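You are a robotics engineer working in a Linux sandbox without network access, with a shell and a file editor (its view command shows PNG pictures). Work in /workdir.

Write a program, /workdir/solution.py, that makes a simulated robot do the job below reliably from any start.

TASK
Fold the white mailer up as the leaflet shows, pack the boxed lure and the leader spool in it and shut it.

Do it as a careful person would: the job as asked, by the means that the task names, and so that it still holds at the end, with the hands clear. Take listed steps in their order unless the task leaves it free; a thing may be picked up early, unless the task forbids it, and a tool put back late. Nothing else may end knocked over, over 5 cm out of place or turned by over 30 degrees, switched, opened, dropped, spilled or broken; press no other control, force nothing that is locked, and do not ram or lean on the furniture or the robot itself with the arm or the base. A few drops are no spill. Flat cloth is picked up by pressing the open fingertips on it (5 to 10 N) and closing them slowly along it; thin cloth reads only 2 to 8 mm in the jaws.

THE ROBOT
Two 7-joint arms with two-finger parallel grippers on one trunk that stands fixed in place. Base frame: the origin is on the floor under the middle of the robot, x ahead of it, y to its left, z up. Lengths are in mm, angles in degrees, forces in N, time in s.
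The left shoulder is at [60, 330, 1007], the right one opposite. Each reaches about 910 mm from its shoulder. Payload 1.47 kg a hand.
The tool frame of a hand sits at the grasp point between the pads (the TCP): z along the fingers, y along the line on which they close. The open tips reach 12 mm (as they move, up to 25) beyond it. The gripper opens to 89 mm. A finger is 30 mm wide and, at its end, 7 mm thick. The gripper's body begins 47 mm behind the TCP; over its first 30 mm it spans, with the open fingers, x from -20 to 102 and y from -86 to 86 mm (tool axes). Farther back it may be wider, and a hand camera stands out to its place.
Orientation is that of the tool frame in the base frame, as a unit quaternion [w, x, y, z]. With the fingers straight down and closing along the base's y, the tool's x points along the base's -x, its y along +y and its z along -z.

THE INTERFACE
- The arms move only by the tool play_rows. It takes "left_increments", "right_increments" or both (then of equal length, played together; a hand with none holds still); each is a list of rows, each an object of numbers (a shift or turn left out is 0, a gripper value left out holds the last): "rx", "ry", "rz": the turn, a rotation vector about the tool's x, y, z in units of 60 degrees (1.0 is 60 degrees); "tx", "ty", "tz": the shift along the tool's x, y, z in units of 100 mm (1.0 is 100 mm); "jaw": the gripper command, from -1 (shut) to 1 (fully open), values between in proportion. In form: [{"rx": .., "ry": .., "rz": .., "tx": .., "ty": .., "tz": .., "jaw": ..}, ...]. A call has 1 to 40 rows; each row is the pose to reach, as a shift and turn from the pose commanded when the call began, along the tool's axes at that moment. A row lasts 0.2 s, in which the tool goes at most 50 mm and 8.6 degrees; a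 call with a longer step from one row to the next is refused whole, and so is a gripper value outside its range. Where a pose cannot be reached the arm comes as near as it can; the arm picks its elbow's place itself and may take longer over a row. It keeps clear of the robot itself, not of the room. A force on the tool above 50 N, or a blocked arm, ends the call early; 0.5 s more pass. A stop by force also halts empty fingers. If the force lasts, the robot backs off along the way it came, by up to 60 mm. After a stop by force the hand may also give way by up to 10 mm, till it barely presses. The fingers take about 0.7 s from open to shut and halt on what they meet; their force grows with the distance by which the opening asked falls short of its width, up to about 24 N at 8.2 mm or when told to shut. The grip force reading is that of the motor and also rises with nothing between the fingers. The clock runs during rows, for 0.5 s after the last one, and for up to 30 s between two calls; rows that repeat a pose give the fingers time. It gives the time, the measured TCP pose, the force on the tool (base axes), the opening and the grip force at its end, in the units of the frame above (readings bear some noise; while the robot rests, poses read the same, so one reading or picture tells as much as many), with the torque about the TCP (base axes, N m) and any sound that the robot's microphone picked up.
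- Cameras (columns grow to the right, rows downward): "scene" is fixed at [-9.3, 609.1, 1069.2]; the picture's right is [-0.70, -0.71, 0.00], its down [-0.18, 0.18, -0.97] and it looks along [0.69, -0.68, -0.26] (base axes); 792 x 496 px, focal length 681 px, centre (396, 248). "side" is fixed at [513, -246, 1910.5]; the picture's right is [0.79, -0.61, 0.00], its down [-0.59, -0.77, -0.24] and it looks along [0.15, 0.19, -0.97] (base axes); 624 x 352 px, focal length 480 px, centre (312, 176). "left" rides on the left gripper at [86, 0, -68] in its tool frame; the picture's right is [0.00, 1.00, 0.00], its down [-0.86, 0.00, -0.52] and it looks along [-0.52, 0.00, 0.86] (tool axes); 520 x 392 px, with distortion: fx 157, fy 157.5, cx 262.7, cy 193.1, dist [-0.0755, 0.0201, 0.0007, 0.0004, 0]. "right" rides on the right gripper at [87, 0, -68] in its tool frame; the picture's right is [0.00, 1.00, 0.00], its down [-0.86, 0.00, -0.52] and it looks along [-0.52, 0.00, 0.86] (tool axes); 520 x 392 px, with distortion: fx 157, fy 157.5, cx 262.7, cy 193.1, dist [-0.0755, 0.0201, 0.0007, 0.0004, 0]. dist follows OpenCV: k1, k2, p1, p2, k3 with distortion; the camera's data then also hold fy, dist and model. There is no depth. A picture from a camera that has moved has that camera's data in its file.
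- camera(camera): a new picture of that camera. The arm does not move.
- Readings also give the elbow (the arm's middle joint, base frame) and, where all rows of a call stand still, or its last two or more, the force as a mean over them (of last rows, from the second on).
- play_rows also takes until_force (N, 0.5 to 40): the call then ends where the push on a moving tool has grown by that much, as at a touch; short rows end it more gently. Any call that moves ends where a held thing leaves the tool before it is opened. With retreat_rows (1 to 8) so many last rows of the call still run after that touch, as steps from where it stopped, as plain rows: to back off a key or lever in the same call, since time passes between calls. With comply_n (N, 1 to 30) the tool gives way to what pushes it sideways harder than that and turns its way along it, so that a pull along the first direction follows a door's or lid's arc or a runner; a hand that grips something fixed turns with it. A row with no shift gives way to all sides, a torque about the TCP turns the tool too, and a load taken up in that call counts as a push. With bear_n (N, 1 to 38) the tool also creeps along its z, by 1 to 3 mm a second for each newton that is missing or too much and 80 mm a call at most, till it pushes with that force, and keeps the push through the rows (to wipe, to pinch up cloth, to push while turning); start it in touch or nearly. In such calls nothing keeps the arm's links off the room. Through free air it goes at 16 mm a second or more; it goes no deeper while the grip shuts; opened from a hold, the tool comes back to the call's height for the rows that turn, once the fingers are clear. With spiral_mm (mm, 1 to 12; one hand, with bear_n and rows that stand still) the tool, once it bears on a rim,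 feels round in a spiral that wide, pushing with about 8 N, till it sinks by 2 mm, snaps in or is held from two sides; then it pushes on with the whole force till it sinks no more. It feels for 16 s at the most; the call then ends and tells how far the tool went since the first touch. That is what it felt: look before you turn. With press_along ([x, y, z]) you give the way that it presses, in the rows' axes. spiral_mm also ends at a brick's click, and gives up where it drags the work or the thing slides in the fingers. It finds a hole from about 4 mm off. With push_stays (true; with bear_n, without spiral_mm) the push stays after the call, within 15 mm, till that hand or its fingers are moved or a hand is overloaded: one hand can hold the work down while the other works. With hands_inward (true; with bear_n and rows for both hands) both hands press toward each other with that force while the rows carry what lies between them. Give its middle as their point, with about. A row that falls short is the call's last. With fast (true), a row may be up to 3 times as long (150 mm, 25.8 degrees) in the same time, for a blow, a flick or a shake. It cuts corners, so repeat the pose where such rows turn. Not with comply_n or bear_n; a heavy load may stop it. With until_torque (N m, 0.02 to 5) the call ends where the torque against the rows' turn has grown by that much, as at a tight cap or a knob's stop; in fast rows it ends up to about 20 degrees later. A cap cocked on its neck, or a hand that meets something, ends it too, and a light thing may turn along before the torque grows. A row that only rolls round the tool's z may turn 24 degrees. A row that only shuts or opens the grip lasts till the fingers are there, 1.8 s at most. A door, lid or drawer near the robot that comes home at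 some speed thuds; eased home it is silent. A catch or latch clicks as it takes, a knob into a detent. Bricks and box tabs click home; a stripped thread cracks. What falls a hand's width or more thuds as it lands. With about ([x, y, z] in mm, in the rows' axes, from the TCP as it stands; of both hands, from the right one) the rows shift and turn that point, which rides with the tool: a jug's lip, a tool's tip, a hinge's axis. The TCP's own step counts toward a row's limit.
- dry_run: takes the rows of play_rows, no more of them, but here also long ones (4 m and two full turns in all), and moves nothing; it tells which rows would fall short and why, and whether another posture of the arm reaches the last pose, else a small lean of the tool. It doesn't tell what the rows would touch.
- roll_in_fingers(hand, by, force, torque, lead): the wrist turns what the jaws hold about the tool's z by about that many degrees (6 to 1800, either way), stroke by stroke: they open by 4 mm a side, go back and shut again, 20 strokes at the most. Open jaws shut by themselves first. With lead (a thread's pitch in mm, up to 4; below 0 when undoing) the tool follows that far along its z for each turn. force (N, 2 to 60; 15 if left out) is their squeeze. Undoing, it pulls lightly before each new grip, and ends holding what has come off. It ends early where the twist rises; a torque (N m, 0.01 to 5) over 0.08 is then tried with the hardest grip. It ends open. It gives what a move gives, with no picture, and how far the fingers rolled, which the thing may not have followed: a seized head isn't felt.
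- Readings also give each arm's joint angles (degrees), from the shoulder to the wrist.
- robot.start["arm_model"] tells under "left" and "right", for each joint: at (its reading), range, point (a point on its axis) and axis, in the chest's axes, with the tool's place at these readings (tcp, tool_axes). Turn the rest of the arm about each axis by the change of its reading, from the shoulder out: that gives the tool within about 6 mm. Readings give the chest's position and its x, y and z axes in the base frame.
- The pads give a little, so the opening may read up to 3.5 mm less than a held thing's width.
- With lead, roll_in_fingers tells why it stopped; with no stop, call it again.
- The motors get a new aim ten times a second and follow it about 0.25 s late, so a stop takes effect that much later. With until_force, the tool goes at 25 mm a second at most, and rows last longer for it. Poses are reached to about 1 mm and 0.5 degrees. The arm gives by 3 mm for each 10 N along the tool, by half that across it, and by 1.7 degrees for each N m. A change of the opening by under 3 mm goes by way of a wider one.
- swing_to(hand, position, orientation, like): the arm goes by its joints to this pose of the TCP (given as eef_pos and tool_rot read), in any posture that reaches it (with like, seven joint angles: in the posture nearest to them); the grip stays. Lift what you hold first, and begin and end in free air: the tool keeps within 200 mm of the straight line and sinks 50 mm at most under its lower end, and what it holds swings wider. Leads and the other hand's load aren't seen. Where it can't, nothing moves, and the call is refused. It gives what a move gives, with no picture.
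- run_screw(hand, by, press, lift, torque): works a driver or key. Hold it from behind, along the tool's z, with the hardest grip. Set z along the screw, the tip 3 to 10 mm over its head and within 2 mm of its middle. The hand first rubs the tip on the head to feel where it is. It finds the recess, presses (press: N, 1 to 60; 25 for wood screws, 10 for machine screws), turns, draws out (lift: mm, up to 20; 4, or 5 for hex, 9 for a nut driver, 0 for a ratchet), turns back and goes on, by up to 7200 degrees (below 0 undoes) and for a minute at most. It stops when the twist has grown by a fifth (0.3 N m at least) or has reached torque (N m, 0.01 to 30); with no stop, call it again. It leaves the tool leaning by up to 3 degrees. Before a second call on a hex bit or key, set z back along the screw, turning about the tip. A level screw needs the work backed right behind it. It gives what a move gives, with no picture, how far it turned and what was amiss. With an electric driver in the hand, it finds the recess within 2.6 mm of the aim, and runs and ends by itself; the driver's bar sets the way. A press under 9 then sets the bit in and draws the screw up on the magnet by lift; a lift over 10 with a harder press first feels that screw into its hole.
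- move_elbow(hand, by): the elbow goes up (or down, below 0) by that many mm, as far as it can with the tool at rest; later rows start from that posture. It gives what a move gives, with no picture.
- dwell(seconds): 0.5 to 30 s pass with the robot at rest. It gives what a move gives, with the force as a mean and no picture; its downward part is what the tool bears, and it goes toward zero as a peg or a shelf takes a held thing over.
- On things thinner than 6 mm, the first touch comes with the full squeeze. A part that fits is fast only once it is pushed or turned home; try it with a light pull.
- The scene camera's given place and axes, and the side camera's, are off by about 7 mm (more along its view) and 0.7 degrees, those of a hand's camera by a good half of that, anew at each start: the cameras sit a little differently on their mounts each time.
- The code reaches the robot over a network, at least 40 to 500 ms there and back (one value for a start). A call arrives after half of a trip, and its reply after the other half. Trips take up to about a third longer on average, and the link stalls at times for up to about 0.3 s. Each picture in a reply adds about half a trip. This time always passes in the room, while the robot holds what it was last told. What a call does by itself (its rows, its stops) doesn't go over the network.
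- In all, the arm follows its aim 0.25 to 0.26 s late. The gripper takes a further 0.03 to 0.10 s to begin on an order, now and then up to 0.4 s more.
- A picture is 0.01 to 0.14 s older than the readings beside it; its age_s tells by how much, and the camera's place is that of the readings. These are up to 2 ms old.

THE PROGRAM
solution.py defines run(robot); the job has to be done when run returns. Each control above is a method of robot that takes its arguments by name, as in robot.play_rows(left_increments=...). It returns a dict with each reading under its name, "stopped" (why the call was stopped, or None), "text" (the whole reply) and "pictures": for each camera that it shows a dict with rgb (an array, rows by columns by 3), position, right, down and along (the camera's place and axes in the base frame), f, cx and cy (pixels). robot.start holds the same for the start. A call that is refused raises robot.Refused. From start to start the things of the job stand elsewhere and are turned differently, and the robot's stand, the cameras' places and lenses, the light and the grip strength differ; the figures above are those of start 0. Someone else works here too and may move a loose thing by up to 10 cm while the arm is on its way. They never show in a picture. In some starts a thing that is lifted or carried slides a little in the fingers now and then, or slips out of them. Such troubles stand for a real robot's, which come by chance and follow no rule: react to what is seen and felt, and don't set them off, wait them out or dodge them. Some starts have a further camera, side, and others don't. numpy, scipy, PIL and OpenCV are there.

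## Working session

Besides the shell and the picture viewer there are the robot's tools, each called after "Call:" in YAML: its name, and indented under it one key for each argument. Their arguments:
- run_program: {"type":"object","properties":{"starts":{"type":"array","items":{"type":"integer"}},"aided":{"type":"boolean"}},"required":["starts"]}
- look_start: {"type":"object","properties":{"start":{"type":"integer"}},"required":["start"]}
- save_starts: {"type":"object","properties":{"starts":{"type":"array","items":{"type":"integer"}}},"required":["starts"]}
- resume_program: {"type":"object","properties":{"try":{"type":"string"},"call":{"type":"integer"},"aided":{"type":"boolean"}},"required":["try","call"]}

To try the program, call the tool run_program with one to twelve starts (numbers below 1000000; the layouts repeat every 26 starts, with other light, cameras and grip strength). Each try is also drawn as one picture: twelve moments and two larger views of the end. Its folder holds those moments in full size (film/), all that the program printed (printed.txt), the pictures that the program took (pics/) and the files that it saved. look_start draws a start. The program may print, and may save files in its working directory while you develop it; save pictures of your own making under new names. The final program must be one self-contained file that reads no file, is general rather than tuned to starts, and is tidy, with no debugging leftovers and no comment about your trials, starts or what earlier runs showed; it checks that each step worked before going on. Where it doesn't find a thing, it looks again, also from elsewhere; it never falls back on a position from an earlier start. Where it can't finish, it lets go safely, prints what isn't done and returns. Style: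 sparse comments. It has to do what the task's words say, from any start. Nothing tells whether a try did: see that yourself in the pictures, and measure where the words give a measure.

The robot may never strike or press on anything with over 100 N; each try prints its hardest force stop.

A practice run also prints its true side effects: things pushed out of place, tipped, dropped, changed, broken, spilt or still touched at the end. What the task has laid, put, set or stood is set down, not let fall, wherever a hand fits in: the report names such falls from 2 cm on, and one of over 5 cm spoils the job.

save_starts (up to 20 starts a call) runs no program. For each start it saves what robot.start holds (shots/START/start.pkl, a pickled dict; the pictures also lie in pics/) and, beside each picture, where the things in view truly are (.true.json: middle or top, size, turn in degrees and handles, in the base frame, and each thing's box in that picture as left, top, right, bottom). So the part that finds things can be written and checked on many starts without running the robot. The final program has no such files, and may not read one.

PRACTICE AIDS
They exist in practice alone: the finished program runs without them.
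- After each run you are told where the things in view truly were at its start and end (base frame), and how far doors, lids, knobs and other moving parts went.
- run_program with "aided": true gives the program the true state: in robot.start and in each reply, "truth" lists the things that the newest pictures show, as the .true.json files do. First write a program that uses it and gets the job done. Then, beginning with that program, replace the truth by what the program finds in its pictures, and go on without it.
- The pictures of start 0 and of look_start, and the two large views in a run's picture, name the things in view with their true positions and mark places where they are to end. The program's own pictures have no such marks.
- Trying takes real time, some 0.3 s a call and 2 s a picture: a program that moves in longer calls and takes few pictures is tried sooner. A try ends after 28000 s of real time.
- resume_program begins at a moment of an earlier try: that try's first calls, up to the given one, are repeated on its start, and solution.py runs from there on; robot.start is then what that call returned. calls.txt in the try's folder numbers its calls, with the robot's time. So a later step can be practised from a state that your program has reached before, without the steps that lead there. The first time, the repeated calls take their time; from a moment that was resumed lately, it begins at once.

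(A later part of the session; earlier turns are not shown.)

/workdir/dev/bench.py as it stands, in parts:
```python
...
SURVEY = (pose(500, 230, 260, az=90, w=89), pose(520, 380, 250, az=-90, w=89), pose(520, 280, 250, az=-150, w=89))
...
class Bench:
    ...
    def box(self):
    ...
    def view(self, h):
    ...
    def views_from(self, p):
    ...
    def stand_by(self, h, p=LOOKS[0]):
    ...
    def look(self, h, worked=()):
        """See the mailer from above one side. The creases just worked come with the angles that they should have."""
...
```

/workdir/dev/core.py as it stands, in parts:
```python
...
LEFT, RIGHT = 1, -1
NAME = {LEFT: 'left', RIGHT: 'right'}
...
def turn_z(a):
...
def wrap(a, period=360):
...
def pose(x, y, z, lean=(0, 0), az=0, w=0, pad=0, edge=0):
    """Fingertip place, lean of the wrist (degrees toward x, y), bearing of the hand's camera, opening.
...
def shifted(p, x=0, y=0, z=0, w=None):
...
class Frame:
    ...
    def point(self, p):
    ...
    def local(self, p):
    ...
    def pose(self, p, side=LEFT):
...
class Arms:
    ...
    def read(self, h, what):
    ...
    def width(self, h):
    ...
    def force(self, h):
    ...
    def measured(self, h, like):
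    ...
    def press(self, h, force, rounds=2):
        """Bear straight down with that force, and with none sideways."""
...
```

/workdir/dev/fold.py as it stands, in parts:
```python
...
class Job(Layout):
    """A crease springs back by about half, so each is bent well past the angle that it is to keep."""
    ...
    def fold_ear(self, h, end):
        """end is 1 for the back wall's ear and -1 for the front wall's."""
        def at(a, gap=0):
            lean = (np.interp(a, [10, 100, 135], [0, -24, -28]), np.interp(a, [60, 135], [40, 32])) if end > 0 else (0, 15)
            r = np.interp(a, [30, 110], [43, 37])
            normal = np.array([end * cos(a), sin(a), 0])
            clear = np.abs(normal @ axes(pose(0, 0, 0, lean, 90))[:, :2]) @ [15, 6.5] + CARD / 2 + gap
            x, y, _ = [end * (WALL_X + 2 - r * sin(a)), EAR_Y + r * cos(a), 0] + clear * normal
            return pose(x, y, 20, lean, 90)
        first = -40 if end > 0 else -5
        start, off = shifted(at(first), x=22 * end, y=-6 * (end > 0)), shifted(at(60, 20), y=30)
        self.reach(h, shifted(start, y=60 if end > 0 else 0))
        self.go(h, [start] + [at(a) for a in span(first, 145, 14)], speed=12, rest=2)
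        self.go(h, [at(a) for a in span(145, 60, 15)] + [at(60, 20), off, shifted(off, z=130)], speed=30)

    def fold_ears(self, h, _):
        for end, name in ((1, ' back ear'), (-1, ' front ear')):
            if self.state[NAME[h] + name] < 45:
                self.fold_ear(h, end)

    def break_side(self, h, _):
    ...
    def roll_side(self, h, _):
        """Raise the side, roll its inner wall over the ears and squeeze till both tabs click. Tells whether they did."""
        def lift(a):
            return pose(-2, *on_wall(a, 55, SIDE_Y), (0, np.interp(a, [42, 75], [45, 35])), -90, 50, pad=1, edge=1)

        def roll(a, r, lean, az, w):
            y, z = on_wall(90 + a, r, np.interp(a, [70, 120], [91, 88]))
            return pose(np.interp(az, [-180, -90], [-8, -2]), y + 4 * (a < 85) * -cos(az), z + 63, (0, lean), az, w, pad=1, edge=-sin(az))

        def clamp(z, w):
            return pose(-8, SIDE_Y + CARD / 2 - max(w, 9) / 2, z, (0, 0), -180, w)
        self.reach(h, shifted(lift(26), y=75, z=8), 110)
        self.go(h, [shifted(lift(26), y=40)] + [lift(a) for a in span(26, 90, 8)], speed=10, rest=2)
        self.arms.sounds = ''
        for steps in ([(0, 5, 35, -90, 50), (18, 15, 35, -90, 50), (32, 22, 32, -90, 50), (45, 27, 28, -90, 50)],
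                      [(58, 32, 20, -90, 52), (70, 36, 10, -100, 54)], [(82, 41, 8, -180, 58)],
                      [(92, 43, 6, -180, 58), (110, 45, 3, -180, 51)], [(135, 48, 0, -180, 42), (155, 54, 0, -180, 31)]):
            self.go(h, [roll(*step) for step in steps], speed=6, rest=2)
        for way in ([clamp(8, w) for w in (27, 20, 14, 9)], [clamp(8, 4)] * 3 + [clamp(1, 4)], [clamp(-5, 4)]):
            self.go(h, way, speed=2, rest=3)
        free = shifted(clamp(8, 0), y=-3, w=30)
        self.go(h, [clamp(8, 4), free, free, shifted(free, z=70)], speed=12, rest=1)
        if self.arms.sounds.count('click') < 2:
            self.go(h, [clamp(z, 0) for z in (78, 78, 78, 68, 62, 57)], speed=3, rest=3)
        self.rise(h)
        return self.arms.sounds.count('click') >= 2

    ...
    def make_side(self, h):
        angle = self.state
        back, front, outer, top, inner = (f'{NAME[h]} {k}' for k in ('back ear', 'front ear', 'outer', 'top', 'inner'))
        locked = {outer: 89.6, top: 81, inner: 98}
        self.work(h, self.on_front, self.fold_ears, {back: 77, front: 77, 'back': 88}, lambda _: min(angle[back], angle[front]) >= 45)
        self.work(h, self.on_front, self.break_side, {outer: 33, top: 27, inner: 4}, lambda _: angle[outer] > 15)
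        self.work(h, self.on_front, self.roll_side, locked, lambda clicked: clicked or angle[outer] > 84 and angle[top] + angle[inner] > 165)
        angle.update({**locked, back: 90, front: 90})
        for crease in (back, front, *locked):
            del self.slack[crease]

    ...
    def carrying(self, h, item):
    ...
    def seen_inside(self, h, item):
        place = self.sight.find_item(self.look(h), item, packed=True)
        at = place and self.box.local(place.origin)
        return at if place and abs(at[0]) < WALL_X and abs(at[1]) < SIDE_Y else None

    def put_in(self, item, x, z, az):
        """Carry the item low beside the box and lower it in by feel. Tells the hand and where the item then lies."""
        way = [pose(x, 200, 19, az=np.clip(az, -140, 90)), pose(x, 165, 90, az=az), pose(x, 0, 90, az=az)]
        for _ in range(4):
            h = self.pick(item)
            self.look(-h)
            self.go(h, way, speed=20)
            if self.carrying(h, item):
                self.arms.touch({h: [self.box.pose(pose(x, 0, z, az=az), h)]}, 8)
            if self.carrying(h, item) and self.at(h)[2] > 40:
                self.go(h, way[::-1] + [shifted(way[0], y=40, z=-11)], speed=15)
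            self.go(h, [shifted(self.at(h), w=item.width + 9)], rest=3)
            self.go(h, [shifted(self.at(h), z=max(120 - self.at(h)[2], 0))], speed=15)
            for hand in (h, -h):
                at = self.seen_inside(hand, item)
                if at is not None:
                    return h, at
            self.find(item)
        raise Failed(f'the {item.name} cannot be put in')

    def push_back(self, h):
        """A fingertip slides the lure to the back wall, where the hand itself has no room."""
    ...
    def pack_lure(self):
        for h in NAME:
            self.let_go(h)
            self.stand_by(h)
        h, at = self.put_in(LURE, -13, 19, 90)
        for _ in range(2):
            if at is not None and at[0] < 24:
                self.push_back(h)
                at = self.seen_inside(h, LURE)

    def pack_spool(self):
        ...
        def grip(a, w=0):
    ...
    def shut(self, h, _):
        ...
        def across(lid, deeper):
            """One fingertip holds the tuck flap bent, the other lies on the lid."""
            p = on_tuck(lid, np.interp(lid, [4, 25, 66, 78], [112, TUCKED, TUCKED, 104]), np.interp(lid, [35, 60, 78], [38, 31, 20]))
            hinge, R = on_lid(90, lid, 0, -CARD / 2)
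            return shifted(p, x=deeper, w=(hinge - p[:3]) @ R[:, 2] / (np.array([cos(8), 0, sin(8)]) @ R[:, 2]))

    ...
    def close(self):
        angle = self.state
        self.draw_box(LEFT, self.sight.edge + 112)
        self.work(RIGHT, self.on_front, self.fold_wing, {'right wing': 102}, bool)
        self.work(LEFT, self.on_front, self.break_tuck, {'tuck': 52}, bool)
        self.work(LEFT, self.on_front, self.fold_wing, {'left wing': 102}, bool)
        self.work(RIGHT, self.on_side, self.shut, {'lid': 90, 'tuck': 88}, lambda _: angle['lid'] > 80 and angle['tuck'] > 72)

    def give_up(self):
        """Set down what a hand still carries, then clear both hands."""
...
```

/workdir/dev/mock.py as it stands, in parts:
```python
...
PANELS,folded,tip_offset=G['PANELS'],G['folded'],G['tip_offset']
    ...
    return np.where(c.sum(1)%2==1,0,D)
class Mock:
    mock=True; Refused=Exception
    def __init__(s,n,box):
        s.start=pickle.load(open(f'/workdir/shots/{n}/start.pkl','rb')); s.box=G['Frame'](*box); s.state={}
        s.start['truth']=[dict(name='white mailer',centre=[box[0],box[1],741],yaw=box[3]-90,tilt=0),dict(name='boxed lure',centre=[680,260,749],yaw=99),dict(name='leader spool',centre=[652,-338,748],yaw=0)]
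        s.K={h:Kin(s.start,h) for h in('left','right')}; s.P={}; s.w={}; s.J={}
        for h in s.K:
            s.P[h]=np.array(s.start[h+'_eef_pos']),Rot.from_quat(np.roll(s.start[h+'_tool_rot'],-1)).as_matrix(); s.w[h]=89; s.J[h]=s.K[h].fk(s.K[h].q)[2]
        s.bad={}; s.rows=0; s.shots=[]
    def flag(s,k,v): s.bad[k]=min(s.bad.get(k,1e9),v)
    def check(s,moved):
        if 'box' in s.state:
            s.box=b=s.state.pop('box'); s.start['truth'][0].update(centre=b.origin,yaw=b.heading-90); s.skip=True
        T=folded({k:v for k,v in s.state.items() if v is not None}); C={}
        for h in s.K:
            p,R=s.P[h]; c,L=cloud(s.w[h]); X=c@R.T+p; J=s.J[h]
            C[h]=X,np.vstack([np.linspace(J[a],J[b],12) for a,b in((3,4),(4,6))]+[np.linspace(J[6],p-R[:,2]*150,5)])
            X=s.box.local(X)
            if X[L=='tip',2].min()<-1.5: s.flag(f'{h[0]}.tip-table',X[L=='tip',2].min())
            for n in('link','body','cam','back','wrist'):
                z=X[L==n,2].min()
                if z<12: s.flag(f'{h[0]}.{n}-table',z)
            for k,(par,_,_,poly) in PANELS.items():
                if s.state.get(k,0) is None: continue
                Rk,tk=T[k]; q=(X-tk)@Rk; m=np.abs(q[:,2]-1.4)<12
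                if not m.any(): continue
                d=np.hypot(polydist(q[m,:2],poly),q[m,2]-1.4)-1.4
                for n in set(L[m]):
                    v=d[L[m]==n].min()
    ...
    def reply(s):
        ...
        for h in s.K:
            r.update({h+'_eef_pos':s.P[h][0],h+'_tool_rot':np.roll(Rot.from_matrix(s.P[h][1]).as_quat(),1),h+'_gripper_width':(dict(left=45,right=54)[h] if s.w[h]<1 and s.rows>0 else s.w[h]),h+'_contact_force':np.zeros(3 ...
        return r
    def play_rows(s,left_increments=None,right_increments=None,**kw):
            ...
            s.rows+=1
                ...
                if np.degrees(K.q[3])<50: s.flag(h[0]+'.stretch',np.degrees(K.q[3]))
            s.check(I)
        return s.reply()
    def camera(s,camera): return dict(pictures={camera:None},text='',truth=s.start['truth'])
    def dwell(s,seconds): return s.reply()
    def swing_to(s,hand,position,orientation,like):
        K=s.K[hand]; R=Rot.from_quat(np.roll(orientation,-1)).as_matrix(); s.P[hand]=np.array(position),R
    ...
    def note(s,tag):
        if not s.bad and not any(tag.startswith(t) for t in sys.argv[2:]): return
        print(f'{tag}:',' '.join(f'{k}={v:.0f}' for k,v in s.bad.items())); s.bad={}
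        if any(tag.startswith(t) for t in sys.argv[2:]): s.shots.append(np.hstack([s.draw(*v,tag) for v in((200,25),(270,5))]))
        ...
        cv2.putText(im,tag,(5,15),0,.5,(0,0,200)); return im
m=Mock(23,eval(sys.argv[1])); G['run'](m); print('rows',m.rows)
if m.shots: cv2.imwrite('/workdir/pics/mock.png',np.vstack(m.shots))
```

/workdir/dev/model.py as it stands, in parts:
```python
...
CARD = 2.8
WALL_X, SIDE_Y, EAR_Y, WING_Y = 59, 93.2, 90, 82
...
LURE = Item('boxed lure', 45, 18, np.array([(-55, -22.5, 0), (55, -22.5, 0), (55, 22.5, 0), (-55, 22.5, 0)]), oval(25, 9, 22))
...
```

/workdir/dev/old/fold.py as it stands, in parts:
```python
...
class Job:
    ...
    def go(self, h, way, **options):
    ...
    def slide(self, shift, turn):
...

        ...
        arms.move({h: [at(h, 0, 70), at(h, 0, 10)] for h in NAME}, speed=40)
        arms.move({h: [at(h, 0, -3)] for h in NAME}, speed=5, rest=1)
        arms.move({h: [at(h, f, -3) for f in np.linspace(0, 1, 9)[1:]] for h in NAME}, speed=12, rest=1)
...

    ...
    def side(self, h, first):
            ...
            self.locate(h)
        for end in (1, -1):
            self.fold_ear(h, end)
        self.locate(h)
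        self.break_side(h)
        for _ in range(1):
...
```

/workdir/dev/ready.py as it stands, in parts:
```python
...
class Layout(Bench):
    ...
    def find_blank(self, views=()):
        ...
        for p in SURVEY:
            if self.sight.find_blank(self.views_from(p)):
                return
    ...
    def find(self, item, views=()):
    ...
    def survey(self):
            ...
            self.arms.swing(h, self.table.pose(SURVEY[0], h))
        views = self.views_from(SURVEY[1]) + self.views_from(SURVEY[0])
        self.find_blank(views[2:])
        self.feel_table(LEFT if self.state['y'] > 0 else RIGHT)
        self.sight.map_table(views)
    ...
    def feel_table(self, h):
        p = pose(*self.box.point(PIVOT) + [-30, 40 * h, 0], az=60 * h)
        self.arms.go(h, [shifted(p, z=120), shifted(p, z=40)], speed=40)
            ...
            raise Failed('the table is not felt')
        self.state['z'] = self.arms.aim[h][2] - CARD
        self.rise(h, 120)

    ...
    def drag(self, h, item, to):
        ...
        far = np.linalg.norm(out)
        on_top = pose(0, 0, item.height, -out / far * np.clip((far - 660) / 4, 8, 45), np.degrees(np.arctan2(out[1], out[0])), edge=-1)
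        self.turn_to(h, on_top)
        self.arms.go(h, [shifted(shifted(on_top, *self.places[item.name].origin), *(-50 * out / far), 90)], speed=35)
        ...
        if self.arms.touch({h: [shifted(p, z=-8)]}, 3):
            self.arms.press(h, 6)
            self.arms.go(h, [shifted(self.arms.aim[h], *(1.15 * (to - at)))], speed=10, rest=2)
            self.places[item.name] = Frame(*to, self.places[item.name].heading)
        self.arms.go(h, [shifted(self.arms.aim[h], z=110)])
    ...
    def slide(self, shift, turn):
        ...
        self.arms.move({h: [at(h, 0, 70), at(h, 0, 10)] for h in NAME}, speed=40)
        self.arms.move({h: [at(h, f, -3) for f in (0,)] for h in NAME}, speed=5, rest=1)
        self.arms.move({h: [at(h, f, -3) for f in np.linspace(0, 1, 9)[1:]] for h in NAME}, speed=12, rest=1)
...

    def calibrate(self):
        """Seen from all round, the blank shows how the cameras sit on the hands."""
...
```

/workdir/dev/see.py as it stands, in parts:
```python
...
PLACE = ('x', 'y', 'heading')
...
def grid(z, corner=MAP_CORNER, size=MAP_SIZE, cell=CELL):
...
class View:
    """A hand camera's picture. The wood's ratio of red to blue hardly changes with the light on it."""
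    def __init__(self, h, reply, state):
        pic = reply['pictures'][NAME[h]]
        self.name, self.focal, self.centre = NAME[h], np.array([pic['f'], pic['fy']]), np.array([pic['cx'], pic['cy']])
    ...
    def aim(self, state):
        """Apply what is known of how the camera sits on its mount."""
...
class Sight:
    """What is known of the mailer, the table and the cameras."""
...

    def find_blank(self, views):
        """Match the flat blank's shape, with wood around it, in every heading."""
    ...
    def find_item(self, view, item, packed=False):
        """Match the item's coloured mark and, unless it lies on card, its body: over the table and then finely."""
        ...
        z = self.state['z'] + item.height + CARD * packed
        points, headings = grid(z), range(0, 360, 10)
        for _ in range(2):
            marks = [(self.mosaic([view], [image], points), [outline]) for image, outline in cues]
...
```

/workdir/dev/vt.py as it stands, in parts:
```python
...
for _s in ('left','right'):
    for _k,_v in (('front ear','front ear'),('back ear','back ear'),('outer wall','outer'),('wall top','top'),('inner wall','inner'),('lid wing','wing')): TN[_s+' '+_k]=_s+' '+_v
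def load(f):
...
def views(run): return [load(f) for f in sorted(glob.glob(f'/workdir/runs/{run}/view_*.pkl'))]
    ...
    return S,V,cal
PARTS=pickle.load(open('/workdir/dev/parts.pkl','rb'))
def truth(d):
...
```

```bash
cd /workdir/dev; df -h /workdir | tail -1; du -sh ../runs; python3 - <<'E'
f=open('fold.py').read()
f=f.replace("""        for end, name in ((1, ' back ear'), (-1, ' front ear')):
            if self.state[NAME[h] + name] < 45:
                self.fold_ear(h, end)
""","""        for end in (1, -1):
            self.fold_ear(h, end)
        return True
""")
f=f.replace("lambda _: min(angle[back], angle[front]) >= 45)","\n                  lambda swept: swept and min(angle[back], angle[front]) > 40)").replace("'back': 88}, \n","'back': 88},\n")
f=f.replace("""            if self.carrying(h, item) and self.at(h)[2] > 40:
                self.go(h, way[::-1] + [shifted(way[0], y=40, z=-11)], speed=15)
""","""            landed = self.carrying(h, item) and self.at(h)[2] < 40
            if self.carrying(h, item) and not landed:
                self.go(h, way[::-1] + [shifted(way[0], y=40, z=-11)], speed=15)
""")
f=f.replace("""            for hand in (h, -h):
                at = self.seen_inside(hand, item)
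                if at is not None:
                    return h, at
            self.find(item)
""","""            seen = self.seen_inside(h, item)
            if seen or landed:
                return h, seen
            self.find(item)
""")
f=f.replace("""        place = self.sight.find_item(self.look(h), item, packed=True)
        at = place and self.box.local(place.origin)
        return at if place and abs(at[0]) < WALL_X and abs(at[1]) < SIDE_Y else None
""","""        for hand in (h, -h):
            place = self.sight.find_item(self.look(hand), item, packed=True)
            if place and np.all(np.abs(self.box.local(place.origin)[:2]) < [WALL_X, SIDE_Y]):
                return place
""")
f=f.replace("""        h, at = self.put_in(LURE, -13, 19, 90)
        for _ in range(2):
            if at is not None and at[0] < 24:
                self.push_back(h)
                at = self.seen_inside(h, LURE)
""","""        h, seen = self.put_in(LURE, -13, 19, 90)
        for _ in range(2):
            if not seen or -20 < self.box.local(seen.origin)[0] < 24:
                self.push_back(h)
                seen = self.seen_inside(h, LURE)
""")
f=f.replace("""angle['tuck'] > 72)
""","""angle['tuck'] > 72)
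        self.stand_by(LEFT)
""")
open('fold.py','w').write(f)
r=open('ready.py').read()
r=r.replace("[at(h, f, -3) for f in (0,)]","[at(h, 0, -3)]")
r=r.replace("""        views = self.views_from(SURVEY[1]) + self.views_from(SURVEY[0])
        self.find_blank(views[2:])""","""        views = self.views_from(SURVEY[0]) + self.views_from(SURVEY[1])
        self.find_blank(views[:2])""").replace("[-30, 40 * h, 0], az=60 * h)","[-30, 40 * h, 0])")
r=r.replace("""        self.state['z'] = self.arms.aim[h][2] - CARD
""","""        self.arms.press(h, 6)
        self.state['z'] = self.arms.measured(h, p)[2] - CARD
""")
open('ready.py','w').write(r)
s=open('see.py').read()
s=s.replace("""        points, headings = grid(z), range(0, 360, 10)
""","""        points = grid(z, (self.state['x'] - 100, self.state['y'] - 100), (100, 100), 2) if packed else grid(z)
        headings = range(0, 360, 10)
""")
open('see.py','w').write(s)
E
cat > dbg.py <<'E'


# ======== development only
import pickle, sys, time
np.set_printoptions(precision=1, suppress=True, linewidth=200)
OVERRIDE=True
_log=open('log.txt','w',buffering=1)
def log(*a): _log.write(' '.join(str(x) for x in a)+'\n')
def print(*a): log('PRINT',*a); sys.stdout.write(' '.join(map(str,a))+'\n')
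TN={'front wall':'front','back wall':'back','lid':'lid','tuck flap':'tuck'}
SH={'front':'F','back':'B','lid':'L','tuck':'T'}
for _s in ('left','right'):
    for _k,_v,_a in (('front ear','front ear','fe'),('back ear','back ear','be'),('outer wall','outer','o'),('wall top','top','t'),('inner wall','inner','i'),('lid wing','wing','w')):
        TN[_s+' '+_k]=_s+' '+_v; SH[_s+' '+_v]=_s[0]+_a
PARTS=@PARTS@
class Spy:
    def __init__(s,r):
        s.r=r; s.start=r.start; s.Refused=r.Refused; s.n=0; s.T={}; s.ang={}; s.shown={}; s.seen=[]; s.take(r.start); s.M=None
    def take(s,rep):
        t=rep.get('truth')
        if t:
            if isinstance(t,dict): t=t.get('things',t)
            s.seen=[x['name'] for x in t]
            for x in t:
                s.T[x['name']]=x
                k=x['name'][13:]
                if k in TN: s.ang[TN[k]]=x['now']
        return rep
    def __getattr__(s,k):
        def f(**kw):
            s.n+=1; r=s.take(getattr(s.r,k)(**kw))
            if r.get('stopped'): log(f'  [{s.n}] STOP',r['stopped'][:110])
            if r.get('heard'): log(f'  [{s.n}] heard',r['heard'])
            return r
        return f
    def truth(s):
        if 'white mailer' not in s.T: return None
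        m=s.T['white mailer']; A=[np.zeros(2)];B=[m['centre'][:2]]; F=folded(s.ang)
        for n in s.seen:
            k=TN.get(n[13:])
            if k:
                for w in('centre','pivot'): A.append((F[k][0]@PARTS[k,w]+F[k][1])[:2]); B.append(s.T[n][w][:2])
        A,B=np.array(A),np.array(B,float); h0=m['yaw']+90
        a,b=A-A.mean(0),B-B.mean(0); I=(a**2).sum()/.33**2*np.radians(1)**2
        h=np.degrees(np.arctan2((a[:,0]*b[:,1]-a[:,1]*b[:,0]).sum(),(a*b).sum())); h=h0+np.clip(wrap(h-h0)*I/(I+1/.29**2),-.5,.5)
        return np.r_[B.mean(0)-turn_z(h)[:2,:2]@A.mean(0),wrap(h)]
JOB=None
def _where():
    f=sys._getframe(2); o=[]
    while f and len(o)<2:
        if f.f_code.co_name not in('move','go','play','_play','run','<lambda>','<listcomp>','work','_look','_w'): o.append(f.f_code.co_name+(f':{f.f_lineno-f.f_code.co_firstlineno}' if not o else ''))
        f=f.f_back
    return '<'.join(o)
def changes():
    s=JOB.arms.robot; o=[]
    for k,v in s.ang.items():
        if abs(v-s.shown.get(k,0))>1.5: o.append(f'{SH[k]}={v:.0f}'); s.shown[k]=v
    m=s.T.get('white mailer')
    if m:
        M=np.array([*m['centre'],wrap(m['yaw']+90),m['tilt']])
        if s.M is None or np.abs(M-s.M).max()>1.1: o.append('M'+str([int(round(x)) for x in M])); s.M=M
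    return o
_play0=Arms.play
def _play(self,plan,**kw):
    why=_play0(self,plan,**kw); w=_where(); c=changes()
    if why and not self.reply['stopped']: log('  SHORT',why[:120])
    if c or not w.startswith(('reach','aside','views_from','rise')):
        log(f'[{self.robot.n}] {w}',*[f"{NAME[h][0]}{self.force(h)}w{self.width(h):.0f}" for h in NAME if h in plan or JOB.holds[h]],*c)
    return why
Arms.play=_play
_view0=Bench.view
def _view(self,h):
    s=self.arms.robot; r={**self.arms.reply,**s.camera(camera=NAME[h])}; pic=dict(r['pictures'][NAME[h]])
    if pic.get('rgb') is not None: pic['rgb']=cv2.imencode('.png',np.ascontiguousarray(pic['rgb']))[1]
    s.last=dict(cam=NAME[h],pic=pic,T=s.T,seen=s.seen,ang=s.ang,state=dict(self.state),where=_where(),bare=None if self.sight.bare is None else np.packbits(self.sight.bare>0),reply={k:v for k,v in r.items() if k not in('pictures','truth','text')})
    pickle.dump(s.last,open(f'view_{s.n:03d}.pkl','wb'))
    return View(h,r,self.state)
Bench.view=_view
def _err(state):
    t=JOB.arms.robot.truth()
    return None if t is None else np.array([state['x']-t[0],state['y']-t[1],wrap(state['heading']-t[2])])
_track0=Sight.track
def _track(self,view,doubts):
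    s=JOB.arms.robot; s.last['doubts']=doubts; pickle.dump(s.last,open(f'view_{s.n:03d}.pkl','wb'))
    t=time.time(); ok=_track0(self,view,doubts); e=_err(self.state)
    log(f'[{s.n}] LOOK {view.name[0]}',ok,f'{self.overlap[0]:.2f} {self.overlap[1]} {time.time()-t:.1f}s','err',e,np.array([self.state[k] for k in PLACE]),
        *[f"{SH[k]}={self.state[k]:.0f}"+(f"/{s.ang[k]:.0f}" if k in s.ang else '') for k in doubts if k in PANELS and (doubts[k]>10 or abs(self.state[k]-s.ang.get(k,self.state[k]))>4)],*changes())
    if OVERRIDE and e is not None:
        if not ok or np.any(abs(e)>[2.5,2.5,1.3]): log('   OVERRIDE place'); self.state.update(zip(PLACE,s.truth())); ok=True
        for k in doubts:
            if k in s.ang and abs(self.state[k]-s.ang[k])>12: log('   OVERRIDE',k); self.state[k]=s.ang[k]
    return ok
Sight.track=_track
_item0=Sight.find_item
def _item(self,view,item,packed=False):
    f=_item0(self,view,item,packed); t=JOB.arms.robot.T.get(item.name)
    log('   item',item.name,view.name[0],packed,f and f'{f.origin[:2]} {f.heading:.0f}','true',t and (t['centre'],t['yaw']))
    return f
Sight.find_item=_item
def _after(cls,name,say):
    f0=getattr(cls,name)
    def _w(self,*a,**k):
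        r=f0(self,*a,**k); log(f'[{JOB.arms.robot.n}] {name.upper()}',say(self,r,*a)); return r
    setattr(cls,name,_w)
_after(Layout,'find_blank',lambda s,r,*a:f"{np.array([s.state[k] for k in PLACE])} err {_err(s.state)}")
_after(Layout,'calibrate',lambda s,r:f"err {_err(s.state)} {np.array([v for k,v in s.state.items() if isinstance(k,tuple)])}")
_after(Layout,'feel_table',lambda s,r,h:f"{s.state['z']:.2f}")
_after(Layout,'survey',lambda s,r:f"edge {s.sight.edge}")
_after(Layout,'berth',lambda s,r,h,item,z:f"{item.name} {r}")
_init0=Job.__init__
def _init(self,robot):
    global JOB; JOB=self; _init0(self,Spy(robot))
Job.__init__=_init
E
python3 - <<'E'
import pickle,numpy as np
P=pickle.load(open('/workdir/dev/parts.pkl','rb'))
s=open('/workdir/dev/dbg.py').read().replace('@PARTS@',repr({k:[round(float(x),2) for x in v] for k,v in P.items()}))
open('/workdir/dev/dbg.py','w').write(s)
E
python3 - <<'E'
s=open('/workdir/dev/old/mock.py').read()
a=s.index('class Mock:')
s=s[:a]+s[a:].replace("""        s.start['truth']=[dict(name='white mailer',centre=[box[0],box[1],741],yaw=box[3]-90,tilt=0),dict(name='boxed lure',centre=[680,260,749],yaw=99),dict(name='leader spool',centre=[652,-338,748],yaw=0)]
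""","").replace("""        if 'box' in s.state:
            s.box=b=s.state.pop('box'); s.start['truth'][0].update(centre=b.origin,yaw=b.heading-90); s.skip=True
""","""        J=G['JOB']; s.box=J.box; s.state={k:(None if k in s.active else J.state[k]) for k in PANELS}
""").replace("s.bad={}; s.rows=0","s.active=set(); s.grip={}; s.bad={}; s.rows=0")
s=s.replace("""(dict(left=45,right=54)[h] if s.w[h]<1 and s.rows>0 else s.w[h]),h+'_contact_force':np.zeros(3)""","""(s.grip.get(h,3) if s.w[h]<1 and s.rows>0 else s.w[h]),h+'_contact_force':np.array([0,0,8.])""")
s=s.replace("""            s.check(I)
        return s.reply()""","""            s.check(I)
        s.note(G['_where']().replace('f:1<','').replace('call','')+' '+stack())
        r=s.reply()
        if kw.get('until_force') and any(n in stack() for n in('feel_table','drag')): r['stopped']='touch'
        return r""")
s=s.replace("return dict(pictures={camera:None},text='',truth=s.start['truth'])","return dict(pictures={camera:{}},text='')")
s=s.replace("print(f'{tag}:'","tag=stack(); print(f'{tag}:'")
s=s[:s.index('m=Mock(23')]+'''
def stack():
    f=sys._getframe(1); o=[]
    while f:
        n=f.f_code.co_name
        if f.f_code.co_filename=='<string>' and n not in('move','go','play','_play','run','<lambda>','work','_w','call','f','<module>'): o.append(f"{n}:{f.f_lineno-f.f_code.co_firstlineno}")
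        f=f.f_back
    return '<'.join(o[:3])
import json,glob
n=int(sys.argv[1]); T={}
for f in glob.glob(f'/workdir/shots/{n}/pics/*.true.json'):
    t=json.load(open(f)); t=t.get('things',t) if isinstance(t,dict) else t
    for x in t: T[x['name']]=x
W=T['white mailer']; blank=[*W['centre'][:2],G['wrap'](W['yaw']+90)]; items={k:G['Frame'](*T[k]['centre'][:2],740,T[k]['yaw']*(k[0]=='b')) for k in('boxed lure','leader spool')}
m=Mock(n,(600,0,740,0)); Sight,Job=G['Sight'],G['Job']
G['View']=lambda h,r,s:type('V',(),dict(name=G['NAME'][h]))
def fb(s,views): s.state.update(zip(G['PLACE'],blank)); return True
def mt(s,views):
    g=G['grid'](0); s.bare=np.float32((g[...,0]>438)&(abs(g[...,1])<560)&~((g[...,0]>870)&(abs(g[...,1])<250))&~((g[...,0]>720)&(g[...,1]>480))); s.edge=428
Sight.find_blank=fb; Sight.map_table=mt; Sight.refine=lambda *a:999; Sight.track=lambda *a:True
Sight.find_item=lambda s,v,item,packed=False: G['Frame'](*G['JOB'].box.point([-13+46*(item.name in pushed),0,0]),90) if packed else items[item.name]
pushed=set()
def around(name,before=None,after=None):
    f0=getattr(Job,name)
    def _w(s,*a):
        if before: before(s,*a)
        r=f0(s,*a)
        if after: after(s,*a)
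        return r
    setattr(Job,name,_w)
def slid(s,shift,turn):
    p=s.box.point(G['PIVOT'])+shift/1.6; h=blank[2]+turn/1.8; blank[:]=[*(p-G['turn_z'](h)@G['PIVOT'])[:2],G['wrap'](h)]; print('   slid',np.round(blank))
around('slide',after=slid)
def dragged(s,h,item,to): print('   drag',item.name,items[item.name].origin,to); items[item.name]=s.places[item.name]=G['Frame'](*to,items[item.name].heading)
around('drag',after=dragged)
around('feel_table',after=lambda s,h:s.state.update(z=740.))
around('push_back',after=lambda s,h:pushed.add('boxed lure'))
around('pick',before=lambda s,item:m.grip.update(left=item.width,right=item.width))
around('close',before=lambda s:m.grip.clear())
around('fold_wing',before=lambda s,h,a:m.grip.update({G['NAME'][h]:9}),after=lambda s,h,a:m.grip.clear())
LID=['back','lid','tuck','left wing','right wing','left back ear','right back ear']
for name,act in dict(fold_front=['front','left front ear','right front ear'],break_back=LID,flip_back=LID,fold_ears=['@ front ear','@ back ear'],break_side=['@ outer','@ top','@ inner'],roll_side=['@ outer','@ top','@ inner','@ front ear','@ back ear'],break_tuck=['tuck','lid'],fold_wing=['@ wing'],shut=LID[1:5]).items():
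    around(name,before=lambda s,h,a,act=act:m.active.update(k.replace('@',G['NAME'][h]) for k in act),after=lambda s,h,a:m.active.clear())
if os.environ.get('ONLY'): G['Job'].raise_walls=lambda s:sys.exit()
G['run'](m); print('rows',m.rows,'calls',G['JOB'].arms.robot.n)
if m.shots: cv2.imwrite('/workdir/pics/mock.png',np.vstack(m.shots))
'''
open('/workdir/dev/mock.py','w').write(s)
E
./mk dbg.py; time python3 mock.py 12 2>&1 | cut -c1-200
```

```text
/dev/vda        252G  3.8G   78G   5% /
2.1G	../runs
touch:4<feel_table:3<survey:5: l.tip-table=-47 l.link-table=-6 l.link-floor=-1
   drag boxed lure [769. 363. 740.] [696. 368. 740.]
   drag leader spool [ 783. -180.  740.] [ 696. -260.  740.]
   slid [505.  60.   0.]
   slid [505.  10.   0.]
bear:2<on_floor:1<keep:11: r.tip-table=-5
press:6<bear:3<on_floor:1: r.tip-table=-10
press:6<bear:3<on_floor:1: r.tip-table=-14
press:6<bear:3<on_floor:1: r.tip-table=-19
aside:4<reach:2<fold_front:4: r.tip-table=-19
reach:3<fold_front:4<raise_walls:2: r.tip-table=-19 l.sing=11 l.tip-table=-50 l.cam-table=-23 l.link-table=-16 l.body-table=-2
fold_front:5<raise_walls:2: l.tip-table=-47 l.link-table=-14 l.body-table=-0 l.cam-table=-21 r.tip-table=-19 l.sing=9
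fold_front:6<raise_walls:2: l.sing=5 r.tip-table=-19 HANDS=29
fold_front:7<raise_walls:2: l.sing=5 r.tip-table=-19 HANDS=29
aside:4<reach:2<stand_by:2: r.tip-table=-19
reach:3<stand_by:2<look:7: r.tip-table=-19
reach:3<break_back:6<raise_walls:3: r.tip-table=-19 l.stretch=50
break_back:7<raise_walls:3: r.tip-table=-19
break_back:8<raise_walls:3: r.tip-table=-19
break_back:9<raise_walls:3: r.tip-table=-19
break_back:11<raise_walls:3: r.tip-table=-19
reach:3<stand_by:2<look:7: r.tip-table=-19
rise:4<let_go:6<keep:5: r.tip-table=-9
bear:2<on_flap:1<keep:11: r.tip-table=-10
press:6<bear:3<on_flap:1: r.tip-table=-16
press:6<bear:3<on_flap:1: r.tip-table=-21
press:6<bear:3<on_flap:1: r.tip-table=-27 r.link-table=12
flip_back:6<raise_walls:4: r.tip-table=-27 r.link-table=12 l.stretch=50
flip_back:7<raise_walls:4: r.tip-table=-27 r.link-table=12
flip_back:8<raise_walls:4: r.tip-table=-27 r.link-table=12
flip_back:9<raise_walls:4: r.tip-table=-27 r.link-table=12
flip_back:10<raise_walls:4: r.tip-table=-27 r.link-table=12
reach:3<stand_by:2<look:7: r.tip-table=-27 r.link-table=12
rise:4<let_go:6<keep:7: r.tip-table=-17
on_front:6<keep:11<draw_box:2: l.tip-F=-1
press:6<on_front:7<keep:11: l.tip-F=3
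draw_box:4<raise_walls:6: l.link-F=-0 l.tip-F=-0
draw_box:6<raise_walls:6: l.link-F=-1 l.tip-F=-0
press:6<draw_box:7<raise_walls:6: l.link-F=-0 l.tip-F=-0
press:6<draw_box:7<raise_walls:6: l.link-F=-0 l.tip-F=-0
reach:3<stand_by:2<look:7: l.link-F=-0 l.tip-F=-0
reach:3<fold_ear:11<fold_ears:2: l.link-F=-0 l.tip-F=-0
fold_ear:12<fold_ears:2<make_side:4: l.link-F=-0 l.tip-F=-0 r.body-rw=1 r.link-rw=-1 r.link-F=5 r.body-F=3
fold_ear:13<fold_ears:2<make_side:4: l.link-F=-0 l.tip-F=-0 r.body-F=3 r.link-rw=-1 r.body-rw=1 r.link-F=5
reach:3<fold_ear:11<fold_ears:2: l.link-F=-0 l.tip-F=-0
fold_ear:12<fold_ears:2<make_side:4: l.link-F=-0 l.tip-F=-0 r.link-F=3
fold_ear:13<fold_ears:2<make_side:4: l.link-F=-0 l.tip-F=-0 r.link-F=3
reach:3<stand_by:2<look:7: l.link-F=-0 l.tip-F=-0
reach:3<break_side:12<make_side:6: l.link-F=-0 l.tip-F=-0
break_side:13<make_side:6: l.link-F=-0 l.tip-F=-0 r.tip-table=-2
break_side:14<make_side:6: l.link-F=-0 l.tip-F=-0
break_side:15<make_side:6: l.link-F=-0 l.tip-F=-0
break_side:16<make_side:6: l.link-F=-0 l.tip-F=-0
break_side:17<make_side:6: l.link-F=-0 l.tip-F=-0
break_side:18<make_side:6: l.link-F=-0 l.tip-F=-0
break_side:19<make_side:6: l.link-F=-0 l.tip-F=-0 r.cam-rw=5
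break_side:20<make_side:6: l.link-F=-0 l.tip-F=-0 r.cam-rw=5
break_side:21<make_side:6: l.link-F=-0 l.tip-F=-0
reach:3<stand_by:2<look:7: l.link-F=-0 l.tip-F=-0
aside:4<reach:2<roll_side:11: l.link-F=-0 l.tip-F=-0
reach:3<roll_side:11<make_side:7: l.link-F=-0 l.tip-F=-0
roll_side:12<make_side:7: l.link-F=-0 l.tip-F=-0
roll_side:17<make_side:7: l.link-F=-0 l.tip-F=-0 r.tip-F=3
roll_side:17<make_side:7: l.link-F=-0 l.tip-F=-0
roll_side:17<make_side:7: l.link-F=-0 l.tip-F=-0 r.j7=12
roll_side:17<make_side:7: l.link-F=-0 l.tip-F=-0
roll_side:17<make_side:7: l.link-F=-0 l.tip-F=-0
roll_side:19<make_side:7: l.link-F=-0 l.tip-F=-0
roll_side:19<make_side:7: l.link-F=-0 l.tip-F=-0
roll_side:19<make_side:7: l.link-F=-0 l.tip-F=-0 r.tip-table=-5
roll_side:21<make_side:7: l.link-F=-0 l.tip-F=-0
roll_side:23<make_side:7: l.link-F=-0 l.tip-F=-0
rise:4<roll_side:24<make_side:7: l.link-F=-0 l.tip-F=-0
aside:4<reach:2<stand_by:2: l.link-F=-0 l.tip-F=-0
reach:3<stand_by:2<look:7: l.link-F=-0 l.tip-F=-0
let_go:4<keep:7<make_side:4: l.link-F=-1 l.tip-F=-0
reach:3<on_front:5<keep:11: r.link-F=3
on_front:6<keep:11<make_side:4: r.link-F=-0 r.tip-F=-0
press:6<on_front:7<keep:11: r.link-F=-0 r.tip-F=-0
press:6<on_front:7<keep:11: r.link-F=-0 r.tip-F=-0
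reach:3<fold_ear:11<fold_ears:2: r.link-F=-0 r.tip-F=-0
fold_ear:12<fold_ears:2<make_side:4: r.link-F=-0 r.tip-F=-0 l.link-F=5 l.body-F=3
fold_ear:13<fold_ears:2<make_side:4: l.body-F=3 r.link-F=-0 r.tip-F=-0 l.link-F=5
reach:3<fold_ear:11<fold_ears:2: r.link-F=-0 r.tip-F=-0
fold_ear:12<fold_ears:2<make_side:4: r.link-F=-0 r.tip-F=-0 l.link-F=3
fold_ear:13<fold_ears:2<make_side:4: l.link-F=3 r.link-F=-0 r.tip-F=-0
reach:3<stand_by:2<look:7: r.link-F=-0 r.tip-F=-0
reach:3<break_side:12<make_side:6: r.link-F=-0 r.tip-F=-0
break_side:13<make_side:6: r.link-F=-0 r.tip-F=-0 l.tip-table=-2
break_side:14<make_side:6: r.link-F=-0 r.tip-F=-0
break_side:15<make_side:6: r.link-F=-0 r.tip-F=-0
break_side:16<make_side:6: r.link-F=-0 r.tip-F=-0
break_side:17<make_side:6: r.link-F=-0 r.tip-F=-0
break_side:18<make_side:6: r.link-F=-0 r.tip-F=-0
break_side:19<make_side:6: r.link-F=-0 r.tip-F=-0 l.cam-lw=5
break_side:20<make_side:6: l.cam-lw=5 r.link-F=-0 r.tip-F=-0
break_side:21<make_side:6: r.link-F=-0 r.tip-F=-0
reach:3<stand_by:2<look:7: r.link-F=-0 r.tip-F=-0
aside:4<reach:2<roll_side:11: r.link-F=-0 r.tip-F=-0
reach:3<roll_side:11<make_side:7: r.link-F=-0 r.tip-F=-0
roll_side:12<make_side:7: r.link-F=-0 r.tip-F=-0
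roll_side:17<make_side:7: l.tip-F=3 r.link-F=-0 r.tip-F=-0
roll_side:17<make_side:7: r.link-F=-0 r.tip-F=-0
roll_side:17<make_side:7: r.link-F=-0 r.tip-F=-0 l.j7=10
roll_side:17<make_side:7: l.j7=11 r.link-F=-0 r.tip-F=-0
roll_side:17<make_side:7: r.link-F=-0 r.tip-F=-0
roll_side:19<make_side:7: r.link-F=-0 r.tip-F=-0
roll_side:19<make_side:7: r.link-F=-0 r.tip-F=-0
roll_side:19<make_side:7: r.link-F=-0 r.tip-F=-0 l.tip-table=-5
roll_side:21<make_side:7: r.link-F=-0 r.tip-F=-0
roll_side:23<make_side:7: r.link-F=-0 r.tip-F=-0
rise:4<roll_side:24<make_side:7: r.link-F=-0 r.tip-F=-0
aside:4<reach:2<stand_by:2: r.link-F=-0 r.tip-F=-0
reach:3<stand_by:2<look:7: r.link-F=-0 r.tip-F=-0
let_go:4<pack_lure:2: r.link-F=-1 r.tip-F=-0
put_in:12<pack_lure:4: l.link-F=2 l.link-L=-1
put_in:13<pack_lure:4: l.link-L=-1 l.link-T=2
reach:3<stand_by:2<look:7: l.link-T=-1
on_side:5<push_back:3<pack_lure:7: r.tip-ro=-0 r.tip-rt=-1 r.tip-ri=-1 r.tip-rfe=1
press:6<on_side:6<push_back:3: r.tip-rfe=0 r.tip-ro=-0 r.tip-rt=-0 r.tip-ri=-1
press:6<on_side:6<push_back:3: r.tip-rfe=-1 r.tip-ro=-0 r.tip-rt=-1 r.tip-ri=-1
press:6<on_side:6<push_back:3: r.tip-rfe=-1 r.tip-ro=-0 r.tip-rt=-1 r.tip-ri=-1
reach:3<push_back:4<pack_lure:7: r.tip-rfe=-1 r.tip-ro=-0 r.tip-rt=-1 r.tip-ri=-1
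push_back:5<pack_lure:7: r.tip-rfe=-1 r.tip-ro=-0 r.tip-rt=-1 r.tip-ri=-1 l.tip-F=1 l.link-F=2
push_back:6<pack_lure:7: l.link-F=1 r.tip-rfe=-1 r.tip-ro=-0 r.tip-rt=-1 r.tip-ri=-1
push_back:7<pack_lure:7: r.tip-rfe=-1 r.tip-ro=-0 r.tip-rt=-1 r.tip-ri=-1
rise:4<let_go:6<push_back:8: r.tip-ro=2 r.tip-rt=2
reach:3<on_front:5<keep:11: l.link-F=3
on_front:6<keep:11<draw_box:2: l.link-F=-0 l.tip-F=-0
press:6<on_front:7<keep:11: l.link-F=-0 l.tip-F=-0
press:6<on_front:7<keep:11: l.link-F=-0 l.tip-F=-0
draw_box:4<close:2: l.link-F=-0 l.tip-F=-0
draw_box:6<close:2: l.link-F=-1 l.tip-F=-0
press:6<draw_box:7<close:2: l.link-F=-0 l.tip-F=-0
press:6<draw_box:7<close:2: l.link-F=-0 l.tip-F=-0
reach:3<stand_by:2<look:7: l.link-F=-0 l.tip-F=-0
reach:3<fold_wing:4<close:3: l.link-F=-0 l.tip-F=-0
fold_wing:5<close:3: l.link-F=-0 l.tip-F=-0 r.link-L=-1 r.tip-L=-0
fold_wing:7<close:3: l.link-F=-0 l.tip-F=-0 r.link-L=0 r.tip-L=0
fold_wing:9<close:3: l.link-F=-0 l.tip-F=-0 r.link-L=-0
reach:3<stand_by:2<look:7: l.link-F=-0 l.tip-F=-0
let_go:4<keep:7<close:4: l.link-F=-1 l.tip-F=-0
reach:3<on_front:5<keep:11: r.link-F=3
on_front:6<keep:11<close:4: r.link-F=-0 r.tip-F=-0
press:6<on_front:7<keep:11: r.link-F=-0 r.tip-F=-0
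press:6<on_front:7<keep:11: r.link-F=-0 r.tip-F=-0
reach:3<break_tuck:6<close:4: r.link-F=-0 r.tip-F=-0
break_tuck:7<close:4: r.link-F=-0 r.tip-F=-0
break_tuck:8<close:4: r.link-F=-0 r.tip-F=-0
break_tuck:10<close:4: r.link-F=-0 r.tip-F=-0
reach:3<stand_by:2<look:7: r.link-F=-0 r.tip-F=-0
reach:3<fold_wing:4<close:5: r.link-F=-0 r.tip-F=-0
fold_wing:5<close:5: r.link-F=-0 r.tip-F=-0 l.link-L=-1 l.tip-L=-0
fold_wing:7<close:5: l.link-L=0 l.tip-L=0 r.link-F=-0 r.tip-F=-0
fold_wing:9<close:5: l.link-L=-0 r.link-F=-0 r.tip-F=-0
reach:3<stand_by:2<look:7: r.link-F=-0 r.tip-F=-0
let_go:4<keep:7<close:6: r.link-F=-1 r.tip-F=-0
on_side:5<keep:11<close:6: l.tip-lo=-0 l.tip-lt=-1 l.tip-li=-1 l.tip-lfe=1 l.tip-lbe=1
press:6<on_side:6<keep:11: l.tip-lfe=-1 l.tip-lbe=-1 l.tip-lo=-0 l.tip-lt=-1 l.tip-li=-1
press:6<on_side:6<keep:11: l.tip-lfe=-1 l.tip-lbe=-1 l.tip-lo=-1 l.tip-lt=-1 l.tip-li=-1
press:6<on_side:6<keep:11: l.tip-lfe=-1 l.tip-lbe=-1 l.tip-lo=-1 l.tip-lt=-1 l.tip-li=-1
reach:3<shut:15<close:6: l.tip-lfe=-1 l.tip-lbe=-1 l.tip-lo=-1 l.tip-lt=1 l.tip-li=-1
shut:16<close:6: l.tip-lfe=-1 l.tip-lbe=-1 l.tip-lo=-1 l.tip-lt=1 l.tip-li=-1
shut:17<close:6: l.tip-lfe=-1 l.tip-lbe=-1 l.tip-lo=-1 l.tip-lt=1 l.tip-li=-1
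shut:20<close:6: l.tip-lfe=-1 l.tip-lbe=-1 l.tip-lo=-1 l.tip-lt=1 l.tip-li=-1
shut:25<close:6: l.tip-lfe=-1 l.tip-lbe=-1 l.tip-lo=-1 l.tip-lt=1 l.tip-li=-1 r.tip-F=2
shut:27<close:6: l.tip-lfe=-1 l.tip-lbe=-1 l.tip-lo=-1 l.tip-lt=1 l.tip-li=-1
shut:28<close:6: l.tip-lfe=-1 l.tip-lbe=-1 l.tip-lo=-1 l.tip-lt=1 l.tip-li=-1
press:6<shut:29<close:6: l.tip-lfe=-1 l.tip-lbe=-1 l.tip-lo=-1 l.tip-lt=1 l.tip-li=-1
press:6<shut:29<close:6: l.tip-lfe=-1 l.tip-lbe=-1 l.tip-lo=-1 l.tip-lt=1 l.tip-li=-1
rise:4<let_go:6<shut:30: l.tip-lfe=-1 l.tip-lbe=-1 l.tip-lo=-0 l.tip-lt=-1 l.tip-li=-1
The mailer is folded, packed and shut.
rows 2505 calls 301
real	0m38.457s
user	0m38.310s
sys	0m0.232s
```

```bash
cd /workdir/dev; python3 - <<'E'
f=open('fold.py').read()
f=f.replace("""            self.go(h, [shifted(self.at(h), w=item.width + 9)], rest=3)
            self.go(h, [shifted(self.at(h), z=max(120 - self.at(h)[2], 0))], speed=15)
""","""            p = shifted(self.at(h), w=item.width + 9)
            self.go(h, [p], rest=3)
            self.go(h, [shifted(p, z=25), shifted(p, x=-25, z=100)], speed=12)
""")
open('fold.py','w').write(f)
E
./mk dbg.py; for n in 2 3 5 8 21 10 14; do echo == $n; ONLY=1 python3 mock.py $n 2>&1 | grep -v feel_table | cut -c1-160; done
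```

```text
== 2
   drag boxed lure [642. 282. 740.] [648. 336. 740.]
drag:14<park:7<lay_out:6: r.sing=0
drag:16<park:7<lay_out:6: r.sing=1
   drag leader spool [ 839. -250.  740.] [ 696. -280.  740.]
   slid [ 618.   22. -146.]
   slid [589.  40. -96.]
   slid [557.  29. -46.]
   slid [545.   0.   0.]
   slid [505.  10.   0.]
== 3
drag:6<park:7<lay_out:6: l.sing=10
drag:11<park:7<lay_out:6: l.sing=10
touch:4<drag:12<park:7: l.sing=10
drag:14<park:7<lay_out:6: l.sing=1
drag:16<park:7<lay_out:6: l.sing=4
   drag boxed lure [873. 407. 740.] [696. 400. 740.]
views_from:1<find_blank:4<lay_out:7: l.sing=0
   slid [625.  -2. 177.]
   slid [609. -32. 127.]
   slid [576. -39.  77.]
   slid [549. -18.  27.]
   slid [505.  10.   0.]
== 5
   drag boxed lure [768. 257. 740.] [696. 320. 740.]
   drag leader spool [ 730. -207.  740.] [ 696. -272.  740.]
   slid [610. -25. 129.]
   slid [577. -39.  79.]
   slid [550. -19.  29.]
   slid [505.  10.   0.]
== 8
   drag boxed lure [567. 186. 740.] [568. 340. 740.]
drag:14<park:7<lay_out:6: r.sing=0
drag:16<park:7<lay_out:6: r.sing=0
   drag leader spool [ 848. -370.  740.] [ 696. -372.  740.]
views_from:1<find_blank:4<lay_out:7: r.sing=12
   slid [ 617. -108.  142.]
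   slid [617. -52. 142.]
   slid [586. -40.  92.]
   slid [555. -27.  42.]
   slid [505.  10.   0.]
== 21
   drag boxed lure [586. 310. 740.] [584. 340. 740.]
   drag leader spool [ 736. -168.  740.] [ 696. -272.  740.]
   slid [570.  37. -68.]
   slid [547.  12. -18.]
   slid [505.  10.   0.]
== 10
drag:14<park:7<lay_out:6: l.sing=11
   drag boxed lure [791. 503. 740.] [692. 420. 740.]
drag:14<park:7<lay_out:6: r.sing=9
drag:16<park:7<lay_out:6: r.sing=12
   drag leader spool [ 790. -108.  740.] [ 696. -260.  740.]
   slid [505.  43.   0.]
   slid [505.  10.   0.]
== 14
drag:14<park:7<lay_out:6: l.sing=8
drag:16<park:7<lay_out:6: l.sing=12
   drag boxed lure [814. 281. 740.] [696. 316. 740.]
   slid [505. -96.   0.]
   slid [505. -40.   0.]
   slid [505.  10.   0.]
```

```bash
cd /workdir/dev; python3 - <<'E'
r=open('ready.py').read()
r=r.replace("""        on_top = pose(0, 0, item.height, -out / far * np.clip((far - 660) / 4, 8, 45), np.degrees(np.arctan2(out[1], out[0])), edge=-1)
""","""        az = np.degrees(np.arctan2(out[1], out[0]))
        on_top = pose(0, 0, item.height, turn_z(az)[:2, :2] @ [-np.clip((far - 660) / 4, 8, 45), 15 * h], az, edge=-1)
""")
open('ready.py','w').write(r)
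E
./mk dbg.py; for n in 2 3 8 10 14 16 19 24 11; do echo == $n; ONLY=1 python3 mock.py $n 2>&1 | grep -v 'feel_table\|slid ' | cut -c1-160; done
```

```text
== 2
   drag boxed lure [642. 282. 740.] [648. 336. 740.]
   drag leader spool [ 839. -250.  740.] [ 696. -280.  740.]
== 3
   drag boxed lure [873. 407. 740.] [696. 400. 740.]
== 8
   drag boxed lure [567. 186. 740.] [568. 340. 740.]
   drag leader spool [ 848. -370.  740.] [ 696. -372.  740.]
== 10
   drag boxed lure [791. 503. 740.] [692. 420. 740.]
   drag leader spool [ 790. -108.  740.] [ 696. -260.  740.]
== 14
   drag boxed lure [814. 281. 740.] [696. 316. 740.]
== 16
   drag boxed lure [816. 292. 740.] [696. 316. 740.]
== 19
   drag boxed lure [834. 271. 740.] [696. 364. 740.]
   drag leader spool [ 747. -217.  740.] [ 696. -260.  740.]
== 24
   drag boxed lure [843. 331. 740.] [696. 348. 740.]
== 11
   drag boxed lure [791. 186. 740.] [696. 316. 740.]
   drag leader spool [ 750. -429.  740.] [ 692. -428.  740.]
```

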